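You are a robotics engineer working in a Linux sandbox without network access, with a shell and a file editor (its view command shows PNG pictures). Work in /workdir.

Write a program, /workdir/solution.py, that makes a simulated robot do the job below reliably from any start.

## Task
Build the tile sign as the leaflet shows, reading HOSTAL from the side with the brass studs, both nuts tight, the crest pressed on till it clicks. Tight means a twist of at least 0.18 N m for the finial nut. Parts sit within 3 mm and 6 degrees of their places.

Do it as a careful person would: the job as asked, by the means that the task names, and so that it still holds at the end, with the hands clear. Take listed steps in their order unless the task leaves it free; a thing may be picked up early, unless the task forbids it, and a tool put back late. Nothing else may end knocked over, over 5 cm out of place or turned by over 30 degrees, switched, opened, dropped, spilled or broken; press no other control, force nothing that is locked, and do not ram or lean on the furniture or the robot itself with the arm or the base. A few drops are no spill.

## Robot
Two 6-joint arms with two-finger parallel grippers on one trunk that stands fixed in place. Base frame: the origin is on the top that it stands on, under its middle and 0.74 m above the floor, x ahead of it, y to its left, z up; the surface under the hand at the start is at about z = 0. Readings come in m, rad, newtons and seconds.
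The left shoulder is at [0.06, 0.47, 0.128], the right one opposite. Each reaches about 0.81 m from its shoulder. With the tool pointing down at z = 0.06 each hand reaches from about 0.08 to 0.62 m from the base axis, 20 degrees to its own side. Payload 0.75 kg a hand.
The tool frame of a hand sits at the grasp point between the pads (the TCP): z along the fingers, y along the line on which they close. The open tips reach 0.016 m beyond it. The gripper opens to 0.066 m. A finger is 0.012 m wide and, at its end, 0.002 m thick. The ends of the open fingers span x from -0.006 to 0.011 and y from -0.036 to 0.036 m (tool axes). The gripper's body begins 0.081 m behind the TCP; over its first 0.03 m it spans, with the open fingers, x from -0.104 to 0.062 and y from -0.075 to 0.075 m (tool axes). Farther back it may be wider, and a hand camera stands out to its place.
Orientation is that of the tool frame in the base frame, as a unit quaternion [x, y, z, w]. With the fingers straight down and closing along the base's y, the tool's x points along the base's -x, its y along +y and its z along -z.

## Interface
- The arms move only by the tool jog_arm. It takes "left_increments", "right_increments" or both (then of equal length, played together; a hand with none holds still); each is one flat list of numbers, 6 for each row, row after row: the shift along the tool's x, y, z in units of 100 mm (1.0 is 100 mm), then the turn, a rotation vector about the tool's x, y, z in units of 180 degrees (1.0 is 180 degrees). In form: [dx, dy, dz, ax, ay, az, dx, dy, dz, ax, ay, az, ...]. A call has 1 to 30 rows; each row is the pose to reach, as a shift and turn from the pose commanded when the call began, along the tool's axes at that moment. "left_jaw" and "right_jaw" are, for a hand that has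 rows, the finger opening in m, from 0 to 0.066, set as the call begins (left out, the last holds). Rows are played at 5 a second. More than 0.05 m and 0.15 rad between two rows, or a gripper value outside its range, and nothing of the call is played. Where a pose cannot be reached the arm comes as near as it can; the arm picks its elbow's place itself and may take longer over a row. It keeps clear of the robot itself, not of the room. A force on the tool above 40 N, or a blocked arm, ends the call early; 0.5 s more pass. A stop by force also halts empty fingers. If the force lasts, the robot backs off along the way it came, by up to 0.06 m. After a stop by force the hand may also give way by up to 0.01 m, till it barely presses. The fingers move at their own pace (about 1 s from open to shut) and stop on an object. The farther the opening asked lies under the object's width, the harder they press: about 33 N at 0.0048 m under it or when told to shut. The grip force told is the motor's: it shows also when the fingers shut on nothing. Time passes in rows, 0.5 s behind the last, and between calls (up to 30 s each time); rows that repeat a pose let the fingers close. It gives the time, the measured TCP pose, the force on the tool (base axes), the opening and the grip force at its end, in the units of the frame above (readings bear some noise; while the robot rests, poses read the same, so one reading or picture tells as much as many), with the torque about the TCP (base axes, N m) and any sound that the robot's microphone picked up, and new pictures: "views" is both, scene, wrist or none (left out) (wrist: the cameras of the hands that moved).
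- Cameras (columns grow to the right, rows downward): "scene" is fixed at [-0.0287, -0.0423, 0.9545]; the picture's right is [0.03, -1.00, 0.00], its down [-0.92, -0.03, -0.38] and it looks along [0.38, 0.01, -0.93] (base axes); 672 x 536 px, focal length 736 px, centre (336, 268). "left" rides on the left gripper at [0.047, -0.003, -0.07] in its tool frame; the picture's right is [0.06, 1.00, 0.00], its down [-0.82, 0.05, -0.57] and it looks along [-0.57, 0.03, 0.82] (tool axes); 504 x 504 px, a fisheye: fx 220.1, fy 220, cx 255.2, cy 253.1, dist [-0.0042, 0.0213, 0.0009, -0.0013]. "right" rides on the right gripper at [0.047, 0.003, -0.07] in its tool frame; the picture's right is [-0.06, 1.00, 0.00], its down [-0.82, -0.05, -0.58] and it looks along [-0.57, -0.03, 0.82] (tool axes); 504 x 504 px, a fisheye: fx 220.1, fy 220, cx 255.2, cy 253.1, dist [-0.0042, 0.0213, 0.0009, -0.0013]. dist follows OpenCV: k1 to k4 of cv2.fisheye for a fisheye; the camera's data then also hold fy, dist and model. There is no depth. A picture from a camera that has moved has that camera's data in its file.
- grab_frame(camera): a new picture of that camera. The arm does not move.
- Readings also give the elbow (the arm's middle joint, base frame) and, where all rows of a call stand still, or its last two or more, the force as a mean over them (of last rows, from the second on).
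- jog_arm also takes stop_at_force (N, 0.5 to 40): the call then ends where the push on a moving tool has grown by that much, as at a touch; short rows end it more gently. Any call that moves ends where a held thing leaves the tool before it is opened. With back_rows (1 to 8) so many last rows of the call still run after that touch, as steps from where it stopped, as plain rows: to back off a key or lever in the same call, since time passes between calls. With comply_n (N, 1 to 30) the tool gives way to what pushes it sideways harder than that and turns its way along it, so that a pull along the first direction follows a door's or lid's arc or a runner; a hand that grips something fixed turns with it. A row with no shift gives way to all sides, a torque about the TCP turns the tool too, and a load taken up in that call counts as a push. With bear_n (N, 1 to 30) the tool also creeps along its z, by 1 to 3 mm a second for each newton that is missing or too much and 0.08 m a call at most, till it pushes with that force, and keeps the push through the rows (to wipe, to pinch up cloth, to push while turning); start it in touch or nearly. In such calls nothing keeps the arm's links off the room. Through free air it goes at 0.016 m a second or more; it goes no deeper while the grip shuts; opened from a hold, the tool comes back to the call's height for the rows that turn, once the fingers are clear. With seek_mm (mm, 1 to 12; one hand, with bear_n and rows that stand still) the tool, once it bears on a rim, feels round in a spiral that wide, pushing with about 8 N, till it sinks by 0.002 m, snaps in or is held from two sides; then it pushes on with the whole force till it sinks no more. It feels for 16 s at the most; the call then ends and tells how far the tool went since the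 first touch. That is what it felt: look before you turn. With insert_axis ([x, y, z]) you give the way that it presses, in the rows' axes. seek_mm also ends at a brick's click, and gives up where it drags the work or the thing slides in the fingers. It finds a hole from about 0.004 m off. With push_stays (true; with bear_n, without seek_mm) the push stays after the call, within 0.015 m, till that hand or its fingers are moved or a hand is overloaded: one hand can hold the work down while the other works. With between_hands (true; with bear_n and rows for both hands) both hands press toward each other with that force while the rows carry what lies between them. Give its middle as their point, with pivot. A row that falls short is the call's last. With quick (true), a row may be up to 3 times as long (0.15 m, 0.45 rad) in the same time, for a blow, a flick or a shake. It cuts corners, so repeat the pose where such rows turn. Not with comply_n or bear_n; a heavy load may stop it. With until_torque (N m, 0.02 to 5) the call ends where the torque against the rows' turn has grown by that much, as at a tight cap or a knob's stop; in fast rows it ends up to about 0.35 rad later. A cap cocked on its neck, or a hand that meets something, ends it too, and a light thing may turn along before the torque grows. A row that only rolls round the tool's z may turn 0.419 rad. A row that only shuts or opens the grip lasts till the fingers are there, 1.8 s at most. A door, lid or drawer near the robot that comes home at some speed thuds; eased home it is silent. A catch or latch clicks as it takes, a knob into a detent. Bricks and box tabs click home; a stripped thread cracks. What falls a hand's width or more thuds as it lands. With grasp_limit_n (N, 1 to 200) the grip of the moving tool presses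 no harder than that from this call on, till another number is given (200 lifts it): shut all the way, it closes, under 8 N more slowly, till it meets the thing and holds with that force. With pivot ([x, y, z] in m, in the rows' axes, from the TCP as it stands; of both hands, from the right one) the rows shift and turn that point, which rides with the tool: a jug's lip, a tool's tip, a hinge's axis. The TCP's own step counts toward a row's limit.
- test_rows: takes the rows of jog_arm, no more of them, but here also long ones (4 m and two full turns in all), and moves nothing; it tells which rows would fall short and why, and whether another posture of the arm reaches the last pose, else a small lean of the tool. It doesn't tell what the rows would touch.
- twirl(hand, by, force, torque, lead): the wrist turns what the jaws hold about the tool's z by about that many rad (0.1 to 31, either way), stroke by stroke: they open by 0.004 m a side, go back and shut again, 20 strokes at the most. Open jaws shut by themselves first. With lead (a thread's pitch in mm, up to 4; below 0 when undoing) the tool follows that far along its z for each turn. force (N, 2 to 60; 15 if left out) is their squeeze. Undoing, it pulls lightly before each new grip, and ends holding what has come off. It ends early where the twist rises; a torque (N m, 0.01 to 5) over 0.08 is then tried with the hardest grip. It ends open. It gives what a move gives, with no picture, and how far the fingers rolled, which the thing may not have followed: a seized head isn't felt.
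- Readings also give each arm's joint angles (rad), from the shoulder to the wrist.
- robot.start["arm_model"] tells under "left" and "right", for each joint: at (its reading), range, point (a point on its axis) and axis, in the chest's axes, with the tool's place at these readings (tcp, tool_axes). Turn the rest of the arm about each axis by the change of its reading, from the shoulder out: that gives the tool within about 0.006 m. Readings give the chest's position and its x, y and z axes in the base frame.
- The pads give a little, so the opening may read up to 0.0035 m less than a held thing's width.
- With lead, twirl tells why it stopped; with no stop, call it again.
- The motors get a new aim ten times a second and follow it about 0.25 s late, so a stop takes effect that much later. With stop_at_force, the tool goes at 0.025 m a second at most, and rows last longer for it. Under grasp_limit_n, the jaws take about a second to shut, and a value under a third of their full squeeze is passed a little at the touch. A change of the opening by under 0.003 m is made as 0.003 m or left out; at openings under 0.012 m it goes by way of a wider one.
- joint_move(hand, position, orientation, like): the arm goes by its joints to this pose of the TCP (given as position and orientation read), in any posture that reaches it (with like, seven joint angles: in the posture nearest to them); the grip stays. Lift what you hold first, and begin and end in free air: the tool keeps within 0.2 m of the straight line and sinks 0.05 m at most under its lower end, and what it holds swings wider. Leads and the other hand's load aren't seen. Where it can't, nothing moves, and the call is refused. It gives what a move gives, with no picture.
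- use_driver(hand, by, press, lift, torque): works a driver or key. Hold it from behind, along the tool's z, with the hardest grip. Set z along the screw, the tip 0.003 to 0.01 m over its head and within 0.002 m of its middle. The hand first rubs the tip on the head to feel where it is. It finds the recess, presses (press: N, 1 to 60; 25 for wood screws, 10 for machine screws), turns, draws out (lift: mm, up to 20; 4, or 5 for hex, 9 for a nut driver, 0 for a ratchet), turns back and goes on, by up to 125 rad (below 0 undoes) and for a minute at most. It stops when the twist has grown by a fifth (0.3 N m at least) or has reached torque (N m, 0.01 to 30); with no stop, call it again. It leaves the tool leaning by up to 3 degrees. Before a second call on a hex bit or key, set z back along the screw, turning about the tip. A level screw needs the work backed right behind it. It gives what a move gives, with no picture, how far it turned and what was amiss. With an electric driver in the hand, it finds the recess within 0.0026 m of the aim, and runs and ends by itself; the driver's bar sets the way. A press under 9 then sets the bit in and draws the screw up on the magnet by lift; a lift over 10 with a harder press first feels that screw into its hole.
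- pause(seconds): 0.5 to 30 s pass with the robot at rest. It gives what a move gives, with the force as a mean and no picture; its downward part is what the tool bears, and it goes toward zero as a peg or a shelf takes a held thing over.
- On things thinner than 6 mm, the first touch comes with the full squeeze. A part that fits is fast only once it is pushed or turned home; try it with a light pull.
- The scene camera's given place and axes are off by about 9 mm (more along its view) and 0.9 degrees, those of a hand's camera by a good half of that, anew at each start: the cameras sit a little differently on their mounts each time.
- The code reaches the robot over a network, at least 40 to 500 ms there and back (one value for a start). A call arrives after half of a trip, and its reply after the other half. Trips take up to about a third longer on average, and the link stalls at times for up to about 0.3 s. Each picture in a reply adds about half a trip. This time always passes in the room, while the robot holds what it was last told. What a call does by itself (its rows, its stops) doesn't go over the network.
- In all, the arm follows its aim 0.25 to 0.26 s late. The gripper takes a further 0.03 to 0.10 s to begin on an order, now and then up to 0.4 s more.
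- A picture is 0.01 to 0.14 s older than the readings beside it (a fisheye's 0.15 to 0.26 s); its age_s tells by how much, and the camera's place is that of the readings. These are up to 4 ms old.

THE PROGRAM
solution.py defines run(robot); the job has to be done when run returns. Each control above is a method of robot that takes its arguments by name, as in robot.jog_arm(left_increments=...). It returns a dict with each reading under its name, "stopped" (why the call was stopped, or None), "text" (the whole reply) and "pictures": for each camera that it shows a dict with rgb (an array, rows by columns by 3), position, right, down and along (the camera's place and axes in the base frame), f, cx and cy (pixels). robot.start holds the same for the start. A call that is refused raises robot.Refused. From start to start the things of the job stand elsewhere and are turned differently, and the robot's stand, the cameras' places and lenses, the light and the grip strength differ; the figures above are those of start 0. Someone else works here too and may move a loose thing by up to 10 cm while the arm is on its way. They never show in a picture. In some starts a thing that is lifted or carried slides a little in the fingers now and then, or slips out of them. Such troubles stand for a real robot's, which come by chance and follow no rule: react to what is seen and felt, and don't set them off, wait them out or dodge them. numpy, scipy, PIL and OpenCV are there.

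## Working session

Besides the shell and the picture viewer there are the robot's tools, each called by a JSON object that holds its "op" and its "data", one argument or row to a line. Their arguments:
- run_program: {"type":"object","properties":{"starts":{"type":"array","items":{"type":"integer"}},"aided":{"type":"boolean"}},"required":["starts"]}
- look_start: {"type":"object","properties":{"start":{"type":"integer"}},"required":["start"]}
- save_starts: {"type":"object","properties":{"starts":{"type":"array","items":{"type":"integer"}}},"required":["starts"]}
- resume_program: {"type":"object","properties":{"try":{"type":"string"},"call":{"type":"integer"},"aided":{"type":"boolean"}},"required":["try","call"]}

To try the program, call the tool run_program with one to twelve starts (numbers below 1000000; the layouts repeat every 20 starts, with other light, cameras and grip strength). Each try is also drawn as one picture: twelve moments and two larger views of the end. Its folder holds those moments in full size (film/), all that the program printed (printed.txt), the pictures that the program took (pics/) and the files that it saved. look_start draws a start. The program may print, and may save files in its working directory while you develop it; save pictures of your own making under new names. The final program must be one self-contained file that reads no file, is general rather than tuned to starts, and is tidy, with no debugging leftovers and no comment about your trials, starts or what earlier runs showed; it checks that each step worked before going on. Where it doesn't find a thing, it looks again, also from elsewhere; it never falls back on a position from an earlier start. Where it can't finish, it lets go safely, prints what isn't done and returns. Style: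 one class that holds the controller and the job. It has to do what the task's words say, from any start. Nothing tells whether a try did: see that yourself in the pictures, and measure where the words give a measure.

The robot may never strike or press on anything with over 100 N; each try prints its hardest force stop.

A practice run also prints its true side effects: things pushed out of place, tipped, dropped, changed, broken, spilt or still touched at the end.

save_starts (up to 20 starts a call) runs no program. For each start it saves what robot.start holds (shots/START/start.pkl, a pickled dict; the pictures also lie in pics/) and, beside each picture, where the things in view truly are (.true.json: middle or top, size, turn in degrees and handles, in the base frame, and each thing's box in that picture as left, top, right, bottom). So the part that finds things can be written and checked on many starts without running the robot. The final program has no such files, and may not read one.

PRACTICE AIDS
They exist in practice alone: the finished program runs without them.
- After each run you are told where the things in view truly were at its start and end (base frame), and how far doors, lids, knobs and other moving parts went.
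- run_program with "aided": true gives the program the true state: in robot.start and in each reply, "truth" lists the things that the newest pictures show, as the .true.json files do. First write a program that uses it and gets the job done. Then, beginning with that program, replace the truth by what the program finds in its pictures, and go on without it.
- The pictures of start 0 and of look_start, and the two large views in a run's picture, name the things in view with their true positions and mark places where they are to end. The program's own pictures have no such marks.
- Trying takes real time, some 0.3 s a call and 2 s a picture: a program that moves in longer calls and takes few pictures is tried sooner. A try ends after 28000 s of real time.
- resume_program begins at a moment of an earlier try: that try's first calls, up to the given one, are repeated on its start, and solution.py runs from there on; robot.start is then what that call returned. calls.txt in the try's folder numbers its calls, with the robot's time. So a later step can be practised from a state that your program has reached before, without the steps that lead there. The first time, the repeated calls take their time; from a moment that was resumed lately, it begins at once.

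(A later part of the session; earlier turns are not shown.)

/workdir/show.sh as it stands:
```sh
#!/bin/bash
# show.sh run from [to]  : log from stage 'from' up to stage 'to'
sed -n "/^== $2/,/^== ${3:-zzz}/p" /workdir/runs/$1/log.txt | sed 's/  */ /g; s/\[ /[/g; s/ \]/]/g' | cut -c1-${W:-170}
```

{"op": "run_program", "data": {
  "starts": [146,108,138,166,107,109,200,201,202,203,204,205]
}}

```text
start 146: the program ran to its end; ended at 1426 s after 838 calls; force stops 0; side effects: none; picture: runs/041_start146/film.png
truly, at the start (base frame, m): sign stand middle [0.335, 0.052, 0.067], turned 97.0 degrees; blue letter tile middle [0.336, 0.385, 0.05], turned -88.0 degrees; yellow letter tile middle [0.41, -0.208, 0.05], turned -88.0 degrees; green letter tile middle [0.363, -0.295, 0.05], turned -88.0 degrees; orange letter tile middle [0.29, 0.298, 0.05], turned -88.0 degrees; red letter tile middle [0.39, 0.302, 0.05], turned -88.0 degrees; purple letter tile middle [0.31, -0.212, 0.05], turned -88.0 degrees; top bar middle [0.24, 0.041, 0.032], turned -88.0 degrees; finial nut middle [0.19, 0.263, 0.027], turned 170.0 degrees; finial nut middle [0.375, -0.182, 0.027], turned 86.0 degrees; flower crest middle [0.468, 0.128, 0.022], turned 74.0 degrees; beige work board middle [0.345, 0.045, 0.013], turned -88.0 degrees; tile sign leaflet middle [0.647, 0.013, 0.133], turned -90.0 degrees
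truly, at the end (base frame, m): sign stand middle [0.335, 0.052, 0.067], turned 97.0 degrees; blue letter tile middle [0.352, -0.087, 0.066], turned 97.0 degrees; yellow letter tile middle [0.345, -0.032, 0.066], turned 97.0 degrees; green letter tile middle [0.339, 0.025, 0.066], turned 98.0 degrees; orange letter tile middle [0.331, 0.08, 0.066], turned 98.0 degrees; red letter tile middle [0.325, 0.135, 0.066], turned 98.0 degrees; purple letter tile middle [0.317, 0.19, 0.066], turned 98.0 degrees; top bar middle [0.334, 0.052, 0.114], turned -83.0 degrees; finial nut middle [0.313, 0.228, 0.125], turned 140.0 degrees; finial nut middle [0.357, -0.124, 0.125], turned 19.0 degrees; flower crest middle [0.334, 0.052, 0.145], turned 96.0 degrees; beige work board middle [0.345, 0.045, 0.013], turned -88.0 degrees
The sign is built.
calls 838 looks 175 real 1151

start 108: the program ran to its end; ended at 1543 s after 817 calls; force stops 0; side effects: none; picture: runs/041_start108/film.png
truly, at the start (base frame, m): sign stand middle [0.371, -0.1, 0.067], turned -90.0 degrees; blue letter tile middle [0.368, 0.24, 0.05], turned -90.0 degrees; yellow letter tile middle [0.423, -0.354, 0.05], turned -90.0 degrees; green letter tile middle [0.374, -0.44, 0.05], turned -90.0 degrees; orange letter tile middle [0.319, 0.155, 0.05], turned -90.0 degrees; red letter tile middle [0.419, 0.156, 0.05], turned -90.0 degrees; purple letter tile middle [0.323, -0.355, 0.05], turned -90.0 degrees; top bar middle [0.261, -0.101, 0.032], turned -90.0 degrees; finial nut middle [0.247, 0.225, 0.027], turned 9.0 degrees; finial nut middle [0.268, -0.406, 0.027], turned -119.0 degrees; flower crest middle [0.495, -0.186, 0.022], turned 100.0 degrees; beige work board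 middle [0.366, -0.1, 0.013], turned -90.0 degrees; tile sign leaflet middle [0.645, 0.033, 0.133], turned -89.0 degrees
truly, at the end (base frame, m): sign stand middle [0.371, -0.1, 0.067], turned -90.0 degrees; blue letter tile middle [0.369, 0.041, 0.066], turned -89.0 degrees; yellow letter tile middle [0.37, -0.015, 0.066], turned -89.0 degrees; green letter tile middle [0.371, -0.071, 0.066], turned -90.0 degrees; orange letter tile middle [0.371, -0.127, 0.066], turned -90.0 degrees; red letter tile middle [0.371, -0.183, 0.066], turned -90.0 degrees; purple letter tile middle [0.372, -0.24, 0.066], turned -89.0 degrees; top bar middle [0.371, -0.099, 0.114], turned -90.0 degrees; finial nut middle [0.369, 0.077, 0.125], turned -1.0 degrees; finial nut middle [0.372, -0.277, 0.125], turned -135.0 degrees; flower crest middle [0.371, -0.099, 0.145], turned 91.0 degrees; beige work board middle [0.366, -0.1, 0.013], turned -90.0 degrees
S: the S slipped out of the fingers
S: the S is not where it seemed to be
S: the S is not where it seemed to be
first nut: the first nut is not where it was seen
The sign is built.
calls 817 looks 206 real 1274

start 138: the program ran to its end; ended at 1348 s after 748 calls; force stops 0; side effects: none; picture: runs/041_start138/film.png
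truly, at the start (base frame, m): sign stand middle [0.346, -0.081, 0.067], turned -88.0 degrees; blue letter tile middle [0.333, 0.259, 0.05], turned -88.0 degrees; yellow letter tile middle [0.406, -0.334, 0.05], turned -88.0 degrees; green letter tile middle [0.36, -0.421, 0.05], turned -88.0 degrees; orange letter tile middle [0.286, 0.172, 0.05], turned -88.0 degrees; red letter tile middle [0.386, 0.176, 0.05], turned -88.0 degrees; purple letter tile middle [0.306, -0.338, 0.05], turned -88.0 degrees; top bar middle [0.236, -0.085, 0.032], turned -88.0 degrees; finial nut middle [0.458, 0.149, 0.027], turned 113.0 degrees; finial nut middle [0.345, -0.54, 0.011], turned 112.0 degrees; flower crest middle [0.445, 0.008, 0.022], turned 89.0 degrees; beige work board middle [0.341, -0.081, 0.013], turned -88.0 degrees; tile sign leaflet middle [0.641, -0.108, 0.133], turned -92.0 degrees
truly, at the end (base frame, m): sign stand middle [0.346, -0.081, 0.067], turned -88.0 degrees; blue letter tile middle [0.341, 0.058, 0.066], turned -87.0 degrees; yellow letter tile middle [0.343, 0.003, 0.066], turned -88.0 degrees; green letter tile middle [0.346, -0.053, 0.066], turned -89.0 degrees; orange letter tile middle [0.348, -0.11, 0.066], turned -88.0 degrees; red letter tile middle [0.349, -0.164, 0.066], turned -88.0 degrees; purple letter tile middle [0.352, -0.221, 0.066], turned -88.0 degrees; top bar middle [0.347, -0.082, 0.113], turned -88.0 degrees; finial nut middle [0.34, 0.096, 0.125], turned 68.0 degrees; finial nut middle [0.353, -0.258, 0.125], turned 114.0 degrees; flower crest middle [0.347, -0.082, 0.145], turned 92.0 degrees; beige work board middle [0.341, -0.081, 0.013], turned -88.0 degrees
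The sign is built.
calls 748 looks 167 real 1064

start 166: the program ran to its end; ended at 1346 s after 705 calls; force stops 0; side effects: none; picture: runs/041_start166/film.png
truly, at the start (base frame, m): sign stand middle [0.335, 0.052, 0.067], turned 97.0 degrees; blue letter tile middle [0.336, 0.385, 0.05], turned -88.0 degrees; yellow letter tile middle [0.41, -0.208, 0.05], turned -88.0 degrees; green letter tile middle [0.363, -0.295, 0.05], turned -88.0 degrees; orange letter tile middle [0.29, 0.298, 0.05], turned -88.0 degrees; red letter tile middle [0.39, 0.302, 0.05], turned -88.0 degrees; purple letter tile middle [0.31, -0.212, 0.05], turned -88.0 degrees; top bar middle [0.24, 0.041, 0.032], turned -88.0 degrees; finial nut middle [0.19, 0.263, 0.027], turned 170.0 degrees; finial nut middle [0.375, -0.182, 0.027], turned 86.0 degrees; flower crest middle [0.468, 0.127, 0.022], turned 74.0 degrees; beige work board middle [0.345, 0.045, 0.013], turned -88.0 degrees; tile sign leaflet middle [0.647, 0.013, 0.133], turned -90.0 degrees
truly, at the end (base frame, m): sign stand middle [0.335, 0.052, 0.067], turned 97.0 degrees; blue letter tile middle [0.353, -0.087, 0.066], turned 98.0 degrees; yellow letter tile middle [0.346, -0.032, 0.066], turned 97.0 degrees; green letter tile middle [0.339, 0.024, 0.066], turned 97.0 degrees; orange letter tile middle [0.332, 0.08, 0.066], turned 98.0 degrees; red letter tile middle [0.324, 0.136, 0.066], turned 98.0 degrees; purple letter tile middle [0.318, 0.191, 0.066], turned 98.0 degrees; top bar middle [0.335, 0.051, 0.114], turned -83.0 degrees; finial nut middle [0.313, 0.228, 0.125], turned 140.0 degrees; finial nut middle [0.358, -0.123, 0.125], turned -11.0 degrees; flower crest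 middle [0.335, 0.051, 0.145], turned 97.0 degrees; beige work board middle [0.345, 0.045, 0.013], turned -88.0 degrees
The sign is built.
calls 705 looks 160 real 1082

start 107: the program ran to its end; ended at 1210 s after 742 calls; force stops 0; side effects: none; picture: runs/041_start107/film.png
truly, at the start (base frame, m): sign stand middle [0.363, -0.035, 0.067], turned -91.0 degrees; blue letter tile middle [0.367, 0.305, 0.05], turned -91.0 degrees; yellow letter tile middle [0.41, -0.291, 0.05], turned -91.0 degrees; green letter tile middle [0.359, -0.375, 0.05], turned -91.0 degrees; orange letter tile middle [0.316, 0.22, 0.05], turned -91.0 degrees; red letter tile middle [0.416, 0.219, 0.05], turned -91.0 degrees; purple letter tile middle [0.31, -0.29, 0.05], turned -91.0 degrees; top bar middle [0.253, -0.034, 0.032], turned -91.0 degrees; finial nut middle [0.227, 0.237, 0.027], turned -49.0 degrees; finial nut middle [0.478, 0.052, 0.027], turned 67.0 degrees; flower crest middle [0.507, -0.29, 0.021], turned 101.0 degrees; beige work board middle [0.358, -0.035, 0.013], turned -91.0 degrees; tile sign leaflet middle [0.64, 0.0, 0.133], turned -90.0 degrees
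truly, at the end (base frame, m): sign stand middle [0.363, -0.035, 0.067], turned -91.0 degrees; blue letter tile middle [0.365, 0.106, 0.066], turned -90.0 degrees; yellow letter tile middle [0.364, 0.05, 0.066], turned -90.0 degrees; green letter tile middle [0.364, -0.006, 0.066], turned -90.0 degrees; orange letter tile middle [0.363, -0.063, 0.066], turned -91.0 degrees; red letter tile middle [0.363, -0.118, 0.066], turned -91.0 degrees; purple letter tile middle [0.362, -0.175, 0.066], turned -91.0 degrees; top bar middle [0.363, -0.035, 0.114], turned 89.0 degrees; finial nut middle [0.365, 0.142, 0.125], turned -63.0 degrees; finial nut middle [0.361, -0.212, 0.125], turned 118.0 degrees; flower crest middle [0.363, -0.035, 0.145], turned 90.0 degrees; beige work board middle [0.358, -0.035, 0.013], turned -91.0 degrees
The sign is built.
calls 742 looks 163 real 1013

start 109: the program ran to its end; ended at 1256 s after 650 calls; force stops 0; side effects: none; picture: runs/041_start109/film.png
truly, at the start (base frame, m): sign stand middle [0.346, 0.034, 0.067], turned -89.0 degrees; blue letter tile middle [0.338, 0.374, 0.05], turned -89.0 degrees; yellow letter tile middle [0.402, -0.22, 0.05], turned -89.0 degrees; green letter tile middle [0.354, -0.306, 0.05], turned -89.0 degrees; orange letter tile middle [0.29, 0.288, 0.05], turned -89.0 degrees; red letter tile middle [0.39, 0.29, 0.05], turned -89.0 degrees; purple letter tile middle [0.302, -0.222, 0.05], turned -89.0 degrees; top bar middle [0.236, 0.032, 0.032], turned -89.0 degrees; finial nut middle [0.422, 0.066, 0.027], turned 76.0 degrees; finial nut middle [0.251, -0.33, 0.027], turned 71.0 degrees; flower crest middle [0.446, -0.315, 0.022], turned -172.0 degrees; beige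 work board middle [0.341, 0.034, 0.013], turned -89.0 degrees; tile sign leaflet middle [0.638, 0.016, 0.133], turned -91.0 degrees
truly, at the end (base frame, m): sign stand middle [0.346, 0.034, 0.067], turned -89.0 degrees; blue letter tile middle [0.343, 0.173, 0.066], turned -88.0 degrees; yellow letter tile middle [0.345, 0.118, 0.066], turned -90.0 degrees; green letter tile middle [0.346, 0.062, 0.066], turned -89.0 degrees; orange letter tile middle [0.347, 0.005, 0.066], turned -88.0 degrees; red letter tile middle [0.349, -0.051, 0.066], turned -88.0 degrees; purple letter tile middle [0.349, -0.106, 0.066], turned -88.0 degrees; top bar middle [0.346, 0.033, 0.114], turned -89.0 degrees; finial nut middle [0.342, 0.211, 0.125], turned -159.0 degrees; finial nut middle [0.35, -0.143, 0.125], turned 82.0 degrees; flower crest middle [0.346, 0.033, 0.145], turned 92.0 degrees; beige work board middle [0.341, 0.034, 0.013], turned -89.0 degrees
The sign is built.
calls 650 looks 150 real 975

start 200: the program ran to its end; ended at 1104 s after 503 calls; force stops 0; side effects: ts nut0 is still touched; picture: runs/041_start200/film.png
truly, at the start (base frame, m): sign stand middle [0.356, -0.013, 0.067], turned -90.0 degrees; blue letter tile middle [0.355, 0.327, 0.05], turned -90.0 degrees; yellow letter tile middle [0.407, -0.268, 0.05], turned -90.0 degrees; green letter tile middle [0.357, -0.353, 0.05], turned -90.0 degrees; orange letter tile middle [0.305, 0.242, 0.05], turned -90.0 degrees; red letter tile middle [0.405, 0.242, 0.05], turned -90.0 degrees; purple letter tile middle [0.307, -0.268, 0.05], turned -90.0 degrees; top bar middle [0.246, -0.014, 0.032], turned -90.0 degrees; finial nut middle [0.479, -0.019, 0.027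], turned 121.0 degrees; finial nut middle [0.253, -0.342, 0.027], turned 8.0 degrees; flower crest middle [0.452, 0.073, 0.022], turned -149.0 degrees; beige work board middle [0.351, -0.013, 0.013], turned -90.0 degrees; tile sign leaflet middle [0.642, -0.049, 0.133], turned -88.0 degrees
truly, at the end (base frame, m): sign stand middle [0.356, -0.013, 0.067], turned -90.0 degrees; blue letter tile middle [0.356, 0.126, 0.066], turned -89.0 degrees; yellow letter tile middle [0.356, 0.07, 0.066], turned -91.0 degrees; green letter tile middle [0.356, 0.014, 0.066], turned -91.0 degrees; orange letter tile middle [0.356, -0.042, 0.066], turned -89.0 degrees; red letter tile middle [0.356, -0.098, 0.066], turned -90.0 degrees; purple letter tile middle [0.356, -0.154, 0.066], turned -89.0 degrees; top bar middle [0.355, -0.013, 0.114], turned 90.0 degrees; finial nut middle [0.227, 0.359, 0.247], turned -137.0 degrees; finial nut middle [0.253, -0.342, 0.027], turned 8.0 degrees; flower crest middle [0.452, 0.073, 0.022], turned -149.0 degrees; beige work board middle [0.351, -0.013, 0.013], turned -90.0 degrees
H: the H slipped out of the fingers
first nut: no chain of grasps takes the first nut to its place
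first nut: no chain of grasps takes the first nut to its place
first nut: no chain of grasps takes the first nut to its place
first nut: no chain of grasps takes the first nut to its place
first nut: no chain of grasps takes the first nut to its place
first nut: no chain of grasps takes the first nut to its place
first nut: no chain of grasps takes the first nut to its place
first nut: no chain of grasps takes the first nut to its place
first nut: no chain of grasps takes the first nut to its place
Stopped, as the first nut could not be fitted. Not fitted: first nut, second nut, crest.
calls 503 looks 118 real 1039

start 201: the program ran to its end; ended at 1453 s after 809 calls; force stops 0; side effects: none; picture: runs/041_start201/film.png
truly, at the start (base frame, m): sign stand middle [0.366, -0.089, 0.067], turned -89.0 degrees; blue letter tile middle [0.362, 0.251, 0.05], turned -89.0 degrees; yellow letter tile middle [0.42, -0.343, 0.05], turned -89.0 degrees; green letter tile middle [0.371, -0.429, 0.05], turned -89.0 degrees; orange letter tile middle [0.313, 0.165, 0.05], turned -89.0 degrees; red letter tile middle [0.413, 0.167, 0.05], turned -89.0 degrees; purple letter tile middle [0.32, -0.345, 0.05], turned -89.0 degrees; top bar middle [0.256, -0.09, 0.032], turned -89.0 degrees; finial nut middle [0.314, 0.286, 0.027], turned 119.0 degrees; finial nut middle [0.451, -0.049, 0.027], turned -59.0 degrees; flower crest middle [0.481, -0.369, 0.022], turned 172.0 degrees; beige work board middle [0.361, -0.089, 0.013], turned -89.0 degrees; tile sign leaflet middle [0.64, -0.1, 0.133], turned -90.0 degrees
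truly, at the end (base frame, m): sign stand middle [0.366, -0.089, 0.067], turned -89.0 degrees; blue letter tile middle [0.365, 0.051, 0.066], turned -88.0 degrees; yellow letter tile middle [0.366, -0.005, 0.066], turned -89.0 degrees; green letter tile middle [0.367, -0.06, 0.066], turned -89.0 degrees; orange letter tile middle [0.367, -0.116, 0.066], turned -89.0 degrees; red letter tile middle [0.368, -0.172, 0.066], turned -89.0 degrees; purple letter tile middle [0.368, -0.228, 0.066], turned -90.0 degrees; top bar middle [0.367, -0.088, 0.114], turned -89.0 degrees; finial nut middle [0.364, 0.088, 0.125], turned 90.0 degrees; finial nut middle [0.369, -0.266, 0.125], turned -32.0 degrees; flower crest middle [0.367, -0.088, 0.145], turned 91.0 degrees; beige work board middle [0.361, -0.089, 0.013], turned -89.0 degrees
O: the O slipped out of the fingers
first nut: the first nut is not where it was seen
crest: the crest slipped out of the fingers
The sign is built.
calls 809 looks 204 real 1181

start 202: the program ran to its end; ended at 1476 s after 789 calls; force stops 0; side effects: none; picture: runs/041_start202/film.png
truly, at the start (base frame, m): sign stand middle [0.342, 0.027, 0.067], turned -93.0 degrees; blue letter tile middle [0.357, 0.367, 0.05], turned -93.0 degrees; yellow letter tile middle [0.381, -0.23, 0.05], turned -93.0 degrees; green letter tile middle [0.327, -0.313, 0.05], turned -93.0 degrees; orange letter tile middle [0.303, 0.284, 0.05], turned -93.0 degrees; red letter tile middle [0.403, 0.279, 0.05], turned -93.0 degrees; purple letter tile middle [0.281, -0.226, 0.05], turned -93.0 degrees; top bar middle [0.232, 0.032, 0.032], turned -93.0 degrees; finial nut middle [0.283, 0.209, 0.027], turned 3.0 degrees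; finial nut middle [0.317, -0.256, 0.027], turned -60.0 degrees; flower crest middle [0.448, -0.162, 0.022], turned 63.0 degrees; beige work board middle [0.337, 0.027, 0.013], turned -93.0 degrees; tile sign leaflet middle [0.644, 0.066, 0.133], turned -89.0 degrees
truly, at the end (base frame, m): sign stand middle [0.342, 0.027, 0.067], turned -93.0 degrees; blue letter tile middle [0.348, 0.167, 0.066], turned -93.0 degrees; yellow letter tile middle [0.346, 0.111, 0.066], turned -92.0 degrees; green letter tile middle [0.344, 0.055, 0.066], turned -93.0 degrees; orange letter tile middle [0.34, -0.001, 0.066], turned -92.0 degrees; red letter tile middle [0.338, -0.057, 0.066], turned -92.0 degrees; purple letter tile middle [0.336, -0.113, 0.066], turned -93.0 degrees; top bar middle [0.343, 0.028, 0.113], turned -93.0 degrees; finial nut middle [0.35, 0.204, 0.125], turned 21.0 degrees; finial nut middle [0.334, -0.15, 0.125], turned -70.0 degrees; flower crest middle [0.343, 0.028, 0.145], turned 88.0 degrees; beige work board middle [0.337, 0.027, 0.013], turned -93.0 degrees
S: the S slipped out of the fingers
first nut: the first nut slipped out of the fingers
The sign is built.
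calls 789 looks 185 real 1168

start 203: the program ran to its end; ended at 1449 s after 839 calls; force stops 0; side effects: none; picture: runs/041_start203/film.png
truly, at the start (base frame, m): sign stand middle [0.365, -0.065, 0.067], turned -91.0 degrees; blue letter tile middle [0.373, 0.275, 0.05], turned -91.0 degrees; yellow letter tile middle [0.409, -0.321, 0.05], turned -91.0 degrees; green letter tile middle [0.357, -0.405, 0.05], turned -91.0 degrees; orange letter tile middle [0.321, 0.191, 0.05], turned -91.0 degrees; red letter tile middle [0.421, 0.189, 0.05], turned -91.0 degrees; purple letter tile middle [0.309, -0.318, 0.05], turned -91.0 degrees; top bar middle [0.255, -0.062, 0.032], turned -91.0 degrees; finial nut middle [0.284, 0.227, 0.027], turned -81.0 degrees; finial nut middle [0.495, -0.152, 0.027], turned -36.0 degrees; flower crest middle [0.446, 0.034, 0.022], turned -37.0 degrees; beige work board middle [0.36, -0.065, 0.013], turned -91.0 degrees; tile sign leaflet middle [0.64, -0.1, 0.133], turned -90.0 degrees
truly, at the end (base frame, m): sign stand middle [0.364, -0.064, 0.067], turned -91.0 degrees; blue letter tile middle [0.367, 0.076, 0.066], turned -91.0 degrees; yellow letter tile middle [0.365, 0.02, 0.066], turned -91.0 degrees; green letter tile middle [0.365, -0.037, 0.066], turned -91.0 degrees; orange letter tile middle [0.363, -0.092, 0.066], turned -91.0 degrees; red letter tile middle [0.362, -0.149, 0.066], turned -92.0 degrees; purple letter tile middle [0.36, -0.205, 0.066], turned -92.0 degrees; top bar middle [0.364, -0.064, 0.113], turned -91.0 degrees; finial nut middle [0.367, 0.113, 0.125], turned -111.0 degrees; finial nut middle [0.36, -0.241, 0.125], turned -74.0 degrees; flower crest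 middle [0.364, -0.064, 0.145], turned 89.0 degrees; beige work board middle [0.36, -0.064, 0.013], turned -91.0 degrees
A: the A slipped out of the fingers
bar: the bar slipped out of the fingers
bar: no chain of grasps takes the bar to its place
bar: no chain of grasps takes the bar to its place
bar: no chain of grasps takes the bar to its place
bar: no chain of grasps takes the bar to its place
The sign is built.
calls 839 looks 220 real 1236

start 204: the program ran to its end; ended at 1231 s after 640 calls; force stops 0; side effects: ts nut0 is still touched; picture: runs/041_start204/film.png
truly, at the start (base frame, m): sign stand middle [0.363, -0.129, 0.067], turned -91.0 degrees; blue letter tile middle [0.371, 0.211, 0.05], turned -91.0 degrees; yellow letter tile middle [0.407, -0.386, 0.05], turned -91.0 degrees; green letter tile middle [0.355, -0.469, 0.05], turned -91.0 degrees; orange letter tile middle [0.319, 0.127, 0.05], turned -91.0 degrees; red letter tile middle [0.419, 0.124, 0.05], turned -91.0 degrees; purple letter tile middle [0.307, -0.383, 0.05], turned -91.0 degrees; top bar middle [0.253, -0.127, 0.032], turned -91.0 degrees; finial nut middle [0.369, 0.328, 0.011], turned 111.0 degrees; finial nut middle [0.256, -0.434, 0.027], turned -104.0 degrees; flower crest middle [0.46, -0.345, 0.022], turned -27.0 degrees; beige work board middle [0.358, -0.129, 0.013], turned -91.0 degrees; tile sign leaflet middle [0.647, -0.077, 0.133], turned -91.0 degrees
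truly, at the end (base frame, m): sign stand middle [0.363, -0.129, 0.067], turned -91.0 degrees; blue letter tile middle [0.366, 0.011, 0.066], turned -91.0 degrees; yellow letter tile middle [0.365, -0.046, 0.066], turned -92.0 degrees; green letter tile middle [0.364, -0.101, 0.066], turned -92.0 degrees; orange letter tile middle [0.362, -0.157, 0.066], turned -92.0 degrees; red letter tile middle [0.36, -0.214, 0.066], turned -92.0 degrees; purple letter tile middle [0.36, -0.27, 0.066], turned -92.0 degrees; top bar middle [0.363, -0.129, 0.114], turned -92.0 degrees; finial nut middle [0.22, 0.364, 0.242], turned 111.0 degrees; finial nut middle [0.358, -0.306, 0.125], turned -96.0 degrees; flower crest middle [0.46, -0.345, 0.022], turned -27.0 degrees; beige work board middle [0.358, -0.129, 0.013], turned -91.0 degrees
L: the L slipped out of the fingers
second nut: the second nut slipped out of the fingers
second nut: no chain of grasps takes the second nut to its place
second nut: no chain of grasps takes the second nut to its place
second nut: no chain of grasps takes the second nut to its place
second nut: no chain of grasps takes the second nut to its place
second nut: no chain of grasps takes the second nut to its place
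second nut: no chain of grasps takes the second nut to its place
second nut: no chain of grasps takes the second nut to its place
second nut: no chain of grasps takes the second nut to its place
Stopped, as the second nut could not be fitted. Not fitted: second nut, crest.
calls 640 looks 144 real 1092

start 205: the program ran to its end; ended at 1504 s after 822 calls; force stops 0; side effects: none; picture: runs/041_start205/film.png
truly, at the start (base frame, m): sign stand middle [0.329, 0.082, 0.067], turned -93.0 degrees; blue letter tile middle [0.349, 0.421, 0.05], turned -93.0 degrees; yellow letter tile middle [0.363, -0.176, 0.05], turned -93.0 degrees; green letter tile middle [0.308, -0.258, 0.05], turned -93.0 degrees; orange letter tile middle [0.294, 0.339, 0.05], turned -93.0 degrees; red letter tile middle [0.394, 0.333, 0.05], turned -93.0 degrees; purple letter tile middle [0.263, -0.17, 0.05], turned -93.0 degrees; top bar middle [0.219, 0.088, 0.032], turned -93.0 degrees; finial nut middle [0.473, 0.295, 0.027], turned -91.0 degrees; finial nut middle [0.413, -0.18, 0.027], turned -142.0 degrees; flower crest middle [0.406, 0.109, 0.022], turned -102.0 degrees; beige work board middle [0.324, 0.082, 0.013], turned -93.0 degrees; tile sign leaflet middle [0.636, 0.116, 0.133], turned -88.0 degrees
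truly, at the end (base frame, m): sign stand middle [0.329, 0.081, 0.067], turned -94.0 degrees; blue letter tile middle [0.338, 0.221, 0.066], turned -94.0 degrees; yellow letter tile middle [0.334, 0.166, 0.066], turned -94.0 degrees; green letter tile middle [0.33, 0.109, 0.066], turned -93.0 degrees; orange letter tile middle [0.327, 0.053, 0.066], turned -94.0 degrees; red letter tile middle [0.324, -0.003, 0.066], turned -94.0 degrees; purple letter tile middle [0.32, -0.059, 0.066], turned -94.0 degrees; top bar middle [0.329, 0.081, 0.114], turned -93.0 degrees; finial nut middle [0.34, 0.258, 0.125], turned -110.0 degrees; finial nut middle [0.318, -0.095, 0.125], turned -128.0 degrees; flower crest middle [0.329, 0.081, 0.145], turned 86.0 degrees; beige work board middle [0.324, 0.082, 0.013], turned -93.0 degrees
H: the H slipped out of the fingers
L: the L slipped out of the fingers
second nut: the second nut slipped out of the fingers
The sign is built.
calls 822 looks 208 real 1227
```

```bash
cd /workdir; W=190 ./show.sh 041_start200 'first nut at' | head -42; W=190 ./show.sh 041_start204 'second nut at' | grep -B12 -m1 'no chain';  W=190 ./show.sh 041_start204 'second nut at' | grep plan; grep -h FORGET runs/041*/log.txt | sort | uniq -c
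```

```text
== first nut at call 442 clock 893.0 real 725
 #443 travel l to[217.4 361.9 255.7] q[-34. -31. 115. -1. 94. -37.] droop[2.1 -7.5 13.5 -0.5 -2. 3.7]
 #444 travel r to[382.6 -7.6 185.8] q[69. 35. 58. -45. 78. 84.] droop[3.4 21.2 10.7 4. 7.2 4.8]
 #445 look114 r stand:43/87 bar:84/178 bar@[-0.5 0.5 90.6][0.5 -0.4 -180.]
 #446 travel r to[482.3 -140.5 105.4] q[28. 27. 82. 35. 57. 86.] droop[-1. 19. 11.4 -5.4 4.5 0.4]
 #447 look115 r stand:56/450 bar:89/19 bar@[-0.5 0.5 90.6][0.6 -0.3 -180.]
 #448 travel r to[414.2 -50.9 187.5] q[59. 23. 72. -29. 63. 81.] droop[-2.4 17. 16.8 3.9 -2.1 -2.9]
 #449 look116 r stand:100/81 bar@[-0.6 0.5 90.5][-0.4 0.3 180.]
 find first nut [471.3 -18.9 11.9] [-0.02, 0.01, 1.0] 143 171
 find first nut [471.3 -18.8 11.8] [0.02, -0.01, 1.0] 121 150
 find first nut [462.2 -17.8 28.7] [-0.84, 0.05, -0.54] 75 128
 find first nut [465.3 -20.4 25.] [-0.83, 0.07, -0.56] 94 136
 find first nut [469.5 -26.1 28.1] [-0.79, 0.05, -0.61] 76 138
 find first nut [470.8 -26.9 27.5] [-0.84, -0.01, -0.54] 62 133
 find first nut [479.3 -24.3 28.] [-0.88, 0.02, -0.48] 55 156
 find first nut [482.6 -14. 27.9] [-0.85, 0.04, -0.52] 33 140
 find first nut [481.7 -10. 28.8] [-0.96, -0.05, -0.27] 46 184
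 find first nut [462.3 -15.5 29.2] [-0.84, -0.0, -0.54] 65 132
 plan first nut l:start:30 l:board:30 l:board:0 l:goal:0
 #450 travel r to[215.9 -361.9 257.9] q[35. -31. 114. -2. 94. 34.] droop[8.2 -10.5 8. -2.7 10. 9.7]
 #451 jaws l 44.0 -> 44.0 0.0N
 #452 travel l to[470.3 13.2 62.4] q[-40. 44. 55. -27. 61. 60.] droop[-0.6 23.2 6.2 6.3 4.5 -5.1]
 #453 look117 l stand:65/116 first:91/75
 #454 reach l by[2.7 -15. -7.] err[-0.8 0.1 -0.9][-0.2 0.1 -0.2] F[-4.6 4.1 0.]
 #455 look118 l stand:67/99 first:89/104
 #456 reach l by[-0.3 -11.3 -18.4] err[-1.1 1.1 -0.8][0.2 -0.1 0.2] F[-5. 3.6 0.7]
 #457 reach l by[0.6 -4. -4.4] err[0.9 -1.4 0.9][0. -0. -0.2] F[-5.8 4.5 -1.]
 #458 reach l by[-0.9 1.4 -0.9] err[-0.1 -1. -1.7][-0.1 -0.1 -0.] F[5.7 -4.6 0.3]
 #459 reach l by[0.1 1. 1.7] err[-1.5 1. -1.6][0.2 0.3 -0.1] F[5.3 -4.8 -1.2]
 #460 reach l by[1.5 -1. 1.6] err[2.6 0.1 4.4][-0.4 -0.3 0.3] F[-3.9 3.7 -0.4]
 #461 reach l by[-2.6 -0.1 -4.4] err[1. 0.8 -1.8][0. 0. -0.1] F[1.6 -0.7 3.7]
 #462 jaws l 0.0 -> 24.8 31.1N
 #463 reach l by[0. 0. 40.] err[-2. 0.6 -7.][0.9 0.4 0.] F[-0.1 -0.6 -3.3]
!! first nut: no chain of grasps takes the first nut to its place
 #466 jaws l 0.0 -> 24.8 30.7N
 #467 reach l by[0. 0. 40.] err[-1.3 0.9 -1.3][0.3 0.3 -0.1] F[-5.9 4.6 -2.8]
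 #468 jaws r 66.0 -> 65.6 0.1N
!! first nut: no chain of grasps takes the first nut to its place
 #471 jaws l 0.0 -> 24.8 31.7N
 #472 jaws r 66.0 -> 65.6 0.1N
!! first nut: no chain of grasps takes the first nut to its place
 #475 jaws l 0.0 -> 24.8 30.5N
 #591 travel l to[304.7 303.7 73.1] q[-10. -13. 152. -78. 39. -39.] droop[-4.6 12.9 6.3 -9. -1.1 13.2]
 #592 look143 l stand:96/146 secon:92/86
 #593 reach l by[6.2 -17.6 -23.8] err[-0.3 0.7 -2.3][-0.1 0.6 0.1] F[0.4 0.1 1.7]
 #594 look144 l stand:96/79 secon:93/92
 #595 reach l by[9.2 -13.8 -12.6] err[-0.8 0.2 0.2][0.1 -0. 0.2] F[-1.8 0.9 1.3]
 #596 reach l by[3.1 -3.9 -4.4] err[2.7 -0.9 2.1][-0.3 -0.1 0.3] F[-1.8 1.5 4.]
 #597 reach l by[-2.7 0.9 -2.1] err[0.2 -2.4 2.][-0.6 -0.4 -0.3] F[0.8 -0.3 5.3]
 #598 reach l by[-0.2 2.4 -2.] err[0.1 0.9 1.8][-0.2 0.1 0.1] F[-1.2 -0.3 9.8]
 #599 reach l by[-0.1 -0.9 -1.8] err[0.8 0.6 2.][-0.2 -0.2 0.4] F[0.6 0.7 10.5]
 #600 reach l by[-0.8 -0.6 -2.] err[1.9 -3.7 2.][-0.2 -0.5 -0.4] F[-0.1 1.2 10.2]
 #601 jaws l 0.0 -> 25.1 32.7N
 #602 reach l by[0. 0. 40.] err[-3.7 4.6 -6.7][1.4 0.3 -0.2] F[0. 0.9 -2.2]
!! second nut: no chain of grasps takes the second nut to its place
 plan second nut l:start:42 l:board:40 l:board:35 l:goal:0
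 plan second nut l:start:44 l:board:40 l:board:35 l:goal:0
 plan second nut l:start:47 l:board:45 l:board:0 l:goal:0
      1    FORGET A 801
      1    FORGET H 160
      1    FORGET H 59
      1    FORGET L 263
      1    FORGET L 531
      1    FORGET O 111
      1    FORGET S 14
      1    FORGET S 175
      1    FORGET S 19
      1    FORGET S 380
      1    FORGET bar 2071
      1    FORGET bar 389
      1    FORGET bar 402
      1    FORGET bar 427
      1    FORGET bar 483
      1    FORGET crest 1112
      1    FORGET first nut 1261
      1    FORGET first nut 609
      1    FORGET first nut 650
      1    FORGET second nut 330
      1    FORGET second nut 686
```

```bash
cd /workdir; W=150 ./show.sh 041_start203 'bar at' 'first nut at' | grep 'plan\|!!\|DROP\|find\|look' | grep -v 'look.* stand:[0-9/]* *$' | head -70;  W=150 ./show.sh 041_start108 'S at' 'T at' | grep 'plan\|!!\|DROP\|find\|look\|\*\*' | grep -v 'look.* stand:[0-9/]* *$'| head -100
```

```text
 plan bar r:start:1 r:goal:0
 #329 look90 r stand:97/263 bar:94/194
 #331 look91 r stand:100/202 bar:95/186
 plan bar r:start:1 r:goal:0
 DROP bar [295.6 -75.3 146.]
!! bar: the bar slipped out of the fingers
 find bar [295. -75.3 13.2] [-0.06, -0.0, 1.0] 969 1004
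 find bar [294. -86. 14.7] [0.07, -0.02, 1.0] 870 1028
 find bar [292.3 -138.5 16.7] [0.12, 0.0, 0.99] 816 1190
 find bar [295.7 -121.8 10.7] [0.0, 0.01, 1.0] 312 551
 find bar [295.5 -75.2 18.9] [0.07, -0.0, -1.0] 863 871
 find bar [295.4 -75.3 19.2] [-0.08, 0.0, -1.0] 865 875
 find bar [287.9 -63.5 33.9] [-0.29, 0.02, -0.96] 709 951
 find bar [293.3 -75.6 18.5] [-0.62, 0.01, -0.79] 264 379
 #367 look102 r stand:97/559 bar:96/243
 #369 look103 r stand:95/544 bar:96/185
 #371 look104 r stand:95/628 bar:98/259
!! bar: no chain of grasps takes the bar to its place
 find bar [294.9 -74.9 13.4] [0.09, 0.0, 1.0] 904 944
 find bar [295.2 -65.9 13.1] [-0.08, -0.0, 1.0] 837 984
 find bar [293.1 -75.1 17.6] [-0.17, 0.02, 0.99] 866 952
 find bar [295.9 -75.3 13.3] [-0.33, 0.0, 0.94] 539 588
 find bar [295.5 -75.3 19.3] [-0.07, 0.0, -1.0] 841 842
 find bar [295.3 -75.4 19.5] [0.08, -0.0, -1.0] 856 859
 find bar [293.2 -75. 21.2] [0.38, -0.0, -0.93] 464 474
 find bar [292.5 -67.7 29.] [0.22, -0.0, -0.98] 710 762
 #400 look115 r stand:97/665 bar:96/303
 #402 look116 r stand:98/448 bar:95/230
 #405 look117 r stand:94/447 bar:99/221
!! bar: no chain of grasps takes the bar to its place
 #423 look123 l stand:92/320 S:58/62
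 find bar [295.2 -74.9 13.2] [0.09, 0.0, 1.0] 919 954
 find bar [295.2 -75.2 13.3] [-0.06, -0.0, 1.0] 958 986
 find bar [294.8 -75.3 13.8] [-0.09, -0.01, 1.0] 974 1021
 find bar [295.9 -74.9 12.5] [-0.0, -0.0, 1.0] 452 485
 find bar [295.6 -75.2 19.3] [-0.08, 0.0, -1.0] 893 894
 find bar [295.6 -75.2 19.2] [0.08, -0.0, -1.0] 894 894
 find bar [295.7 -75.3 19.1] [-0.08, 0.0, -1.0] 862 867
 find bar [295.7 -75.2 19.] [0.07, -0.0, -1.0] 853 856
 #435 look128 r stand:98/660 bar:95/305
 #437 look129 r stand:95/549 bar:96/246
 #439 look130 r stand:95/550 bar:96/312
!! bar: no chain of grasps takes the bar to its place
 #445 look131 l 
 #455 look136 l stand:92/323 S:57/58
 find bar [295.2 -74.8 13.4] [0.1, 0.0, 1.0] 925 961
 find bar [296.5 -65.4 11.] [-0.07, -0.02, 1.0] 608 735
 find bar [294.8 -74.9 14.4] [0.13, 0.0, 0.99] 940 989
 find bar [295.6 -73.3 13.] [-0.05, -0.0, 1.0] 829 893
 find bar [295.8 -75.1 19.2] [0.07, -0.0, -1.0] 865 868
 find bar [295.7 -75.1 19.3] [-0.07, 0.0, -1.0] 859 862
 find bar [291.2 -62.1 23.8] [-0.79, 0.0, -0.61] 498 795
 find bar [300.1 -75.2 24.8] [-0.78, 0.0, -0.62] 330 914
 #467 look141 r stand:98/571 bar:91/225
 #469 look142 r stand:97/583 bar:96/228
 #471 look143 r stand:94/549 bar:96/289
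!! bar: no chain of grasps takes the bar to its place
 find bar [295.3 -75.1 13.7] [-0.07, -0.0, 1.0] 951 996
 find bar [294.6 -85.5 14.9] [0.07, -0.02, 1.0] 794 926
 find bar [296. -75.1 13.4] [0.23, -0.0, 0.97] 536 602
 find bar [293.2 -76.9 17.1] [0.12, 0.01, 0.99] 950 1065
 find bar [295.7 -75.2 19.6] [-0.08, 0.0, -1.0] 872 878
 find bar [294.7 -61.1 21.9] [0.11, -0.01, -0.99] 827 872
 find bar [295.2 -75.3 20.6] [0.1, -0.0, -1.0] 889 899
 find bar [295.2 -75. 18.9] [0.13, -0.0, -0.99] 344 344
 #499 look154 r stand:98/670 bar:95/305
 #501 look155 r stand:99/458 bar:95/203
 #504 look156 r stand:94/519 bar:96/263
 plan bar r:start:1 r:goal:0
 #508 look157 r stand:83/348 bar:97/196
 plan S r:start:1 r:goal:0
 #114 look33 r stand:91/229 S:99/71
 #116 look34 r stand:94/240 S:83/46
 plan S r:start:1 r:goal:0
 #121 ** jog_arm {'stopped': 'stopped in row 6 (right hand): the held thing left the tool; the commanded pose is now the measured one'}
!! S: the S slipped out of the fingers
 #138 look40 l stand:97/240 A:58/66
 find S [157.2 39.3 6.9] [0.95, -0.1, 0.31] 21 271
 find S [131.2 -41.4 12.1] [0.99, -0.06, -0.08] 115 230
 find S [132.7 58.2 15.1] [0.99, -0.13, -0.01] 58 158
 find S [132.8 -12.1 21.3] [1.0, 0.04, -0.06] 63 210
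 #151 look45 r stand:98/600 S:41/94
 #154 look46 r stand:100/104 S:52/62
 #156 look47 r S:48/62
 find S [-123.2 60.1 1.7] [1.0, 0.02, -0.0] 0 31
 find S [-48.5 63.7 2.2] [1.0, -0.04, -0.03] 4 41
 find S [-57.6 45.4 18.4] [0.52, 0.82, 0.25] 13 17
 find S [-51.9 -209.9 22.] [0.98, 0.02, 0.18] 38 125
 find S [23.7 -215.1 28.5] [0.98, -0.0, 0.19] 39 195
 find S [32.5 -202.3 3.4] [1.0, 0.04, 0.03] 16 187
 find S [-23.5 -251. 6.2] [0.99, -0.06, -0.11] 14 154
 find S [-30.1 134.3 15.5] [0.94, 0.16, 0.31] 44 100
 find S [26.4 175.8 18.6] [0.98, 0.1, 0.15] 9 154
!! S: the S is not where it seemed to be
 find S [142.7 39.1 12.2] [0.97, -0.0, 0.23] 58 248
 find S [131.8 -41. 14.1] [0.99, -0.08, -0.08] 116 223
 find S [130.9 -16.4 12.2] [0.96, -0.27, -0.11] 122 230
 find S [144.7 59.5 23.9] [0.97, 0.0, -0.23] 28 188
 #186 look58 l stand:97/319 S:48/101
 #189 look59 l stand:98/377 S:48/101
 #191 look60 l stand:100/47 S:44/93
 find S [365.1 -443.4 8.5] [-0.06, 0.0, 1.0] 8 30
 find S [148.5 43.5 11.5] [0.98, 0.13, -0.13] 35 322
 find S [132.4 -26.2 8.6] [0.99, 0.05, 0.1] 62 300
 find S [147.2 48.4 37.5] [0.71, 0.49, -0.51] 35 322
 find S [143.7 -26.4 37.9] [0.95, 0.19, -0.23] 59 379
 find S [55.2 -73.3 2.9] [1.0, 0.02, 0.02] 23 226
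 find S [106.8 -19.9 4.] [1.0, -0.01, 0.03] 18 210
 find S [84.4 -79.1 23.8] [0.72, -0.62, -0.32] 25 219
 find S [106.7 -11.1 27.8] [0.85, -0.45, -0.28] 31 272
 find S [131.4 91.7 9.1] [0.98, -0.18, 0.02] 76 327
 find S [130.6 15.1 4.6] [1.0, -0.0, -0.01] 76 257
 find S [30.9 -170.6 29.4] [-0.04, -0.98, 0.2] 3 50
!! S: the S is not where it seemed to be
 find S [136.5 65. 8.8] [0.97, 0.12, 0.2] 32 252
 find S [158.8 -12.2 7.2] [0.97, 0.19, 0.13] 30 291
 find S [131.7 -36.8 18.7] [0.92, -0.39, -0.05] 68 173
 find S [143.4 47.6 22.3] [0.99, 0.04, -0.11] 32 193
 find S [140.3 -33.4 12.6] [0.99, 0.04, 0.09] 104 236
 find S [141.5 -113.2 9.6] [1.0, -0.03, 0.06] 42 219
 find S [144.4 -116.4 29.3] [0.99, -0.1, -0.08] 34 201
 find S [136.1 -48.6 32.8] [0.97, -0.05, -0.22] 57 180
 find S [400.9 -402.6 19.4] [0.91, -0.37, 0.21] 142 176
 find S [328.7 -404.7 35.1] [0.95, 0.24, -0.2] 174 227
 find S [327.8 -400.1 34.5] [0.92, 0.34, -0.19] 141 178
 find S [399.3 -401.6 23.7] [0.98, -0.22, -0.01] 125 229
 #220 look71 r stand:88/115 S:94/54 crest:50/18
 #222 look72 r stand:89/238 S:100/94
 #225 look73 r S:83/117
 plan S r:start:20 r:air:59 l:air:44 l:goal:30
 #228 look74 r stand:98/114 bar:52/21 S:85/105
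 #230 look75 r stand:100/51 S:88/99
 plan S r:start:20 r:air:39 l:air:53 l:goal:30
 #237 look76 r stand:92/186 S:99/102 S@[-74.5 34.2 288.4][-60.1 58.6 -83.1]
 #239 look77 l stand:90/330 S:100/116 S@[-75. 33.1 288.4][-60.2 58.7 -83.6]
 plan S r:start:84 r:air:100 l:air:69 l:air:55 r:air:66 r:goal:0
 #244 look78 r S:100/100 S@[-83.4 127.3 306.4][-29.3 132.2 -80.4]
 #246 look79 l stand:90/228 S:88/92 S@[-82.4 125.7 304.9][-28.5 132.3 -80.5]
 #249 look80 l stand:89/92 S:100/93 S@[-84.3 125.9 306.5][-28.4 132.3 -80.1]
 #251 look81 l stand:82/96 S:100/99 S@[-84.6 125.4 306.6][-28.6 132.2 -79.9]
 plan S l:start:70 l:air:50 r:air:78 r:goal:0
 #260 look82 l stand:92/235 S:95/181 S@[-106.5 149.9 286.8][17.4 82.6 -67.1]
 #262 look83 r stand:94/275 S:99/95 S@[-107. 151.9 286.6][17.4 82.9 -67.5]
 #265 look84 r S:54/26 S@[-107.3 152.3 286.8][17.4 82.7 -67.4]
 #267 look85 r S:100/32 S@[-107.9 152.9 286.4][17.3 82.8 -67.4]
 plan S r:start:79 r:goal:0
 #277 look86 r stand:92/226 S:89/54 S@[-0.6 28.9 106.][0.2 0.3 -0.2]
 #281 look87 l stand:95/604 S:99/96 A:50/18 S@[-0.9 26.9 109.6][0.1 0. 0.5]
 #285 look88 l stand:93/589 S:95/87 A:59/17 S@[1.3 27.8 78.7][0. -0.3 -0.]
 #286 look89 r stand:87/218 S:87/53 S@[0.6 28.5 79.2][0.1 -0.5 0.2]
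 #293 look90 l stand:92/577 S:99/74 A:55/20 S@[0.2 28. 60.7][-0.1 -0.4 -0.2]
 #294 look91 r stand:87/199 S:78/51 S@[-0.2 28.6 61.][-0. -0.3 0.1]
 #300 look92 l stand:93/584 S:97/101 S@[0.8 28.5 14.4][0.2 -0.2 0.]
```

```bash
cd /workdir && ls && wc -l src/*.py && cat mk.sh && ls -d 0* | tail -5
```

```text
ba.py
ba0.pkl
ba2.py
brief.sh
cams0.pkl
cams14.pkl
cfg.json
devlib.py
ed.py
eng.py
forces.py
geo.py
harness.py
light.npy
log.txt
mk.sh
off.py
p_cal.py
p_crest1.py
p_crest2.py
p_fric.py
p_nut1.py
p_nut2.py
p_nut3.py
paints.pkl
pics
probe1.py
runs
shapes.py
sheet.py
shots
show.sh
solution.py
src
src_v1
src_v2
src_v3
src_v4
src_v5
start0
stats.py
studs.pkl
supp.py
t1.py
t10.py
t11.py
t12.py
t13.py
t14.py
t15.py
t16.py
t17.py
t18.py
t19.py
t2.py
t20.py
t21.py
t22.py
t23.py
t24.py
t25.py
t26.py
t27.py
t28.py
t29.py
t3.py
t30.py
t31.py
t32.py
t33.py
t34.py
t35.py
t36.py
t37.py
t38.py
t39.py
t4.py
t40.py
t41.py
t42.py
t43.py
t44.py
t45.py
t46.py
t47.py
t48.py
t5.py
t6.py
t7.py
t8.py
t9.py
tight.py
v
wander.py
zoom.py
zs.py
  155 src/a_geo.py
  288 src/b_shapes.py
   55 src/c_grasps.py
  617 src/d_see.py
  275 src/e_move.py
  451 src/f_job.py
 1841 total
#!/bin/bash
# usage: mk.sh '{"stop":"O","save":1}'  |  mk.sh final
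cd /workdir
cat src/a_geo.py src/b_shapes.py src/c_grasps.py src/d_see.py src/e_move.py src/f_job.py > solution.py
if [ "$1" != final ]; then cat harness.py >> solution.py; echo "${1:-{\}}" > cfg.json; fi
python -c "import ast;ast.parse(open('solution.py').read())"ls: cannot access '0*': No such file or directory
```

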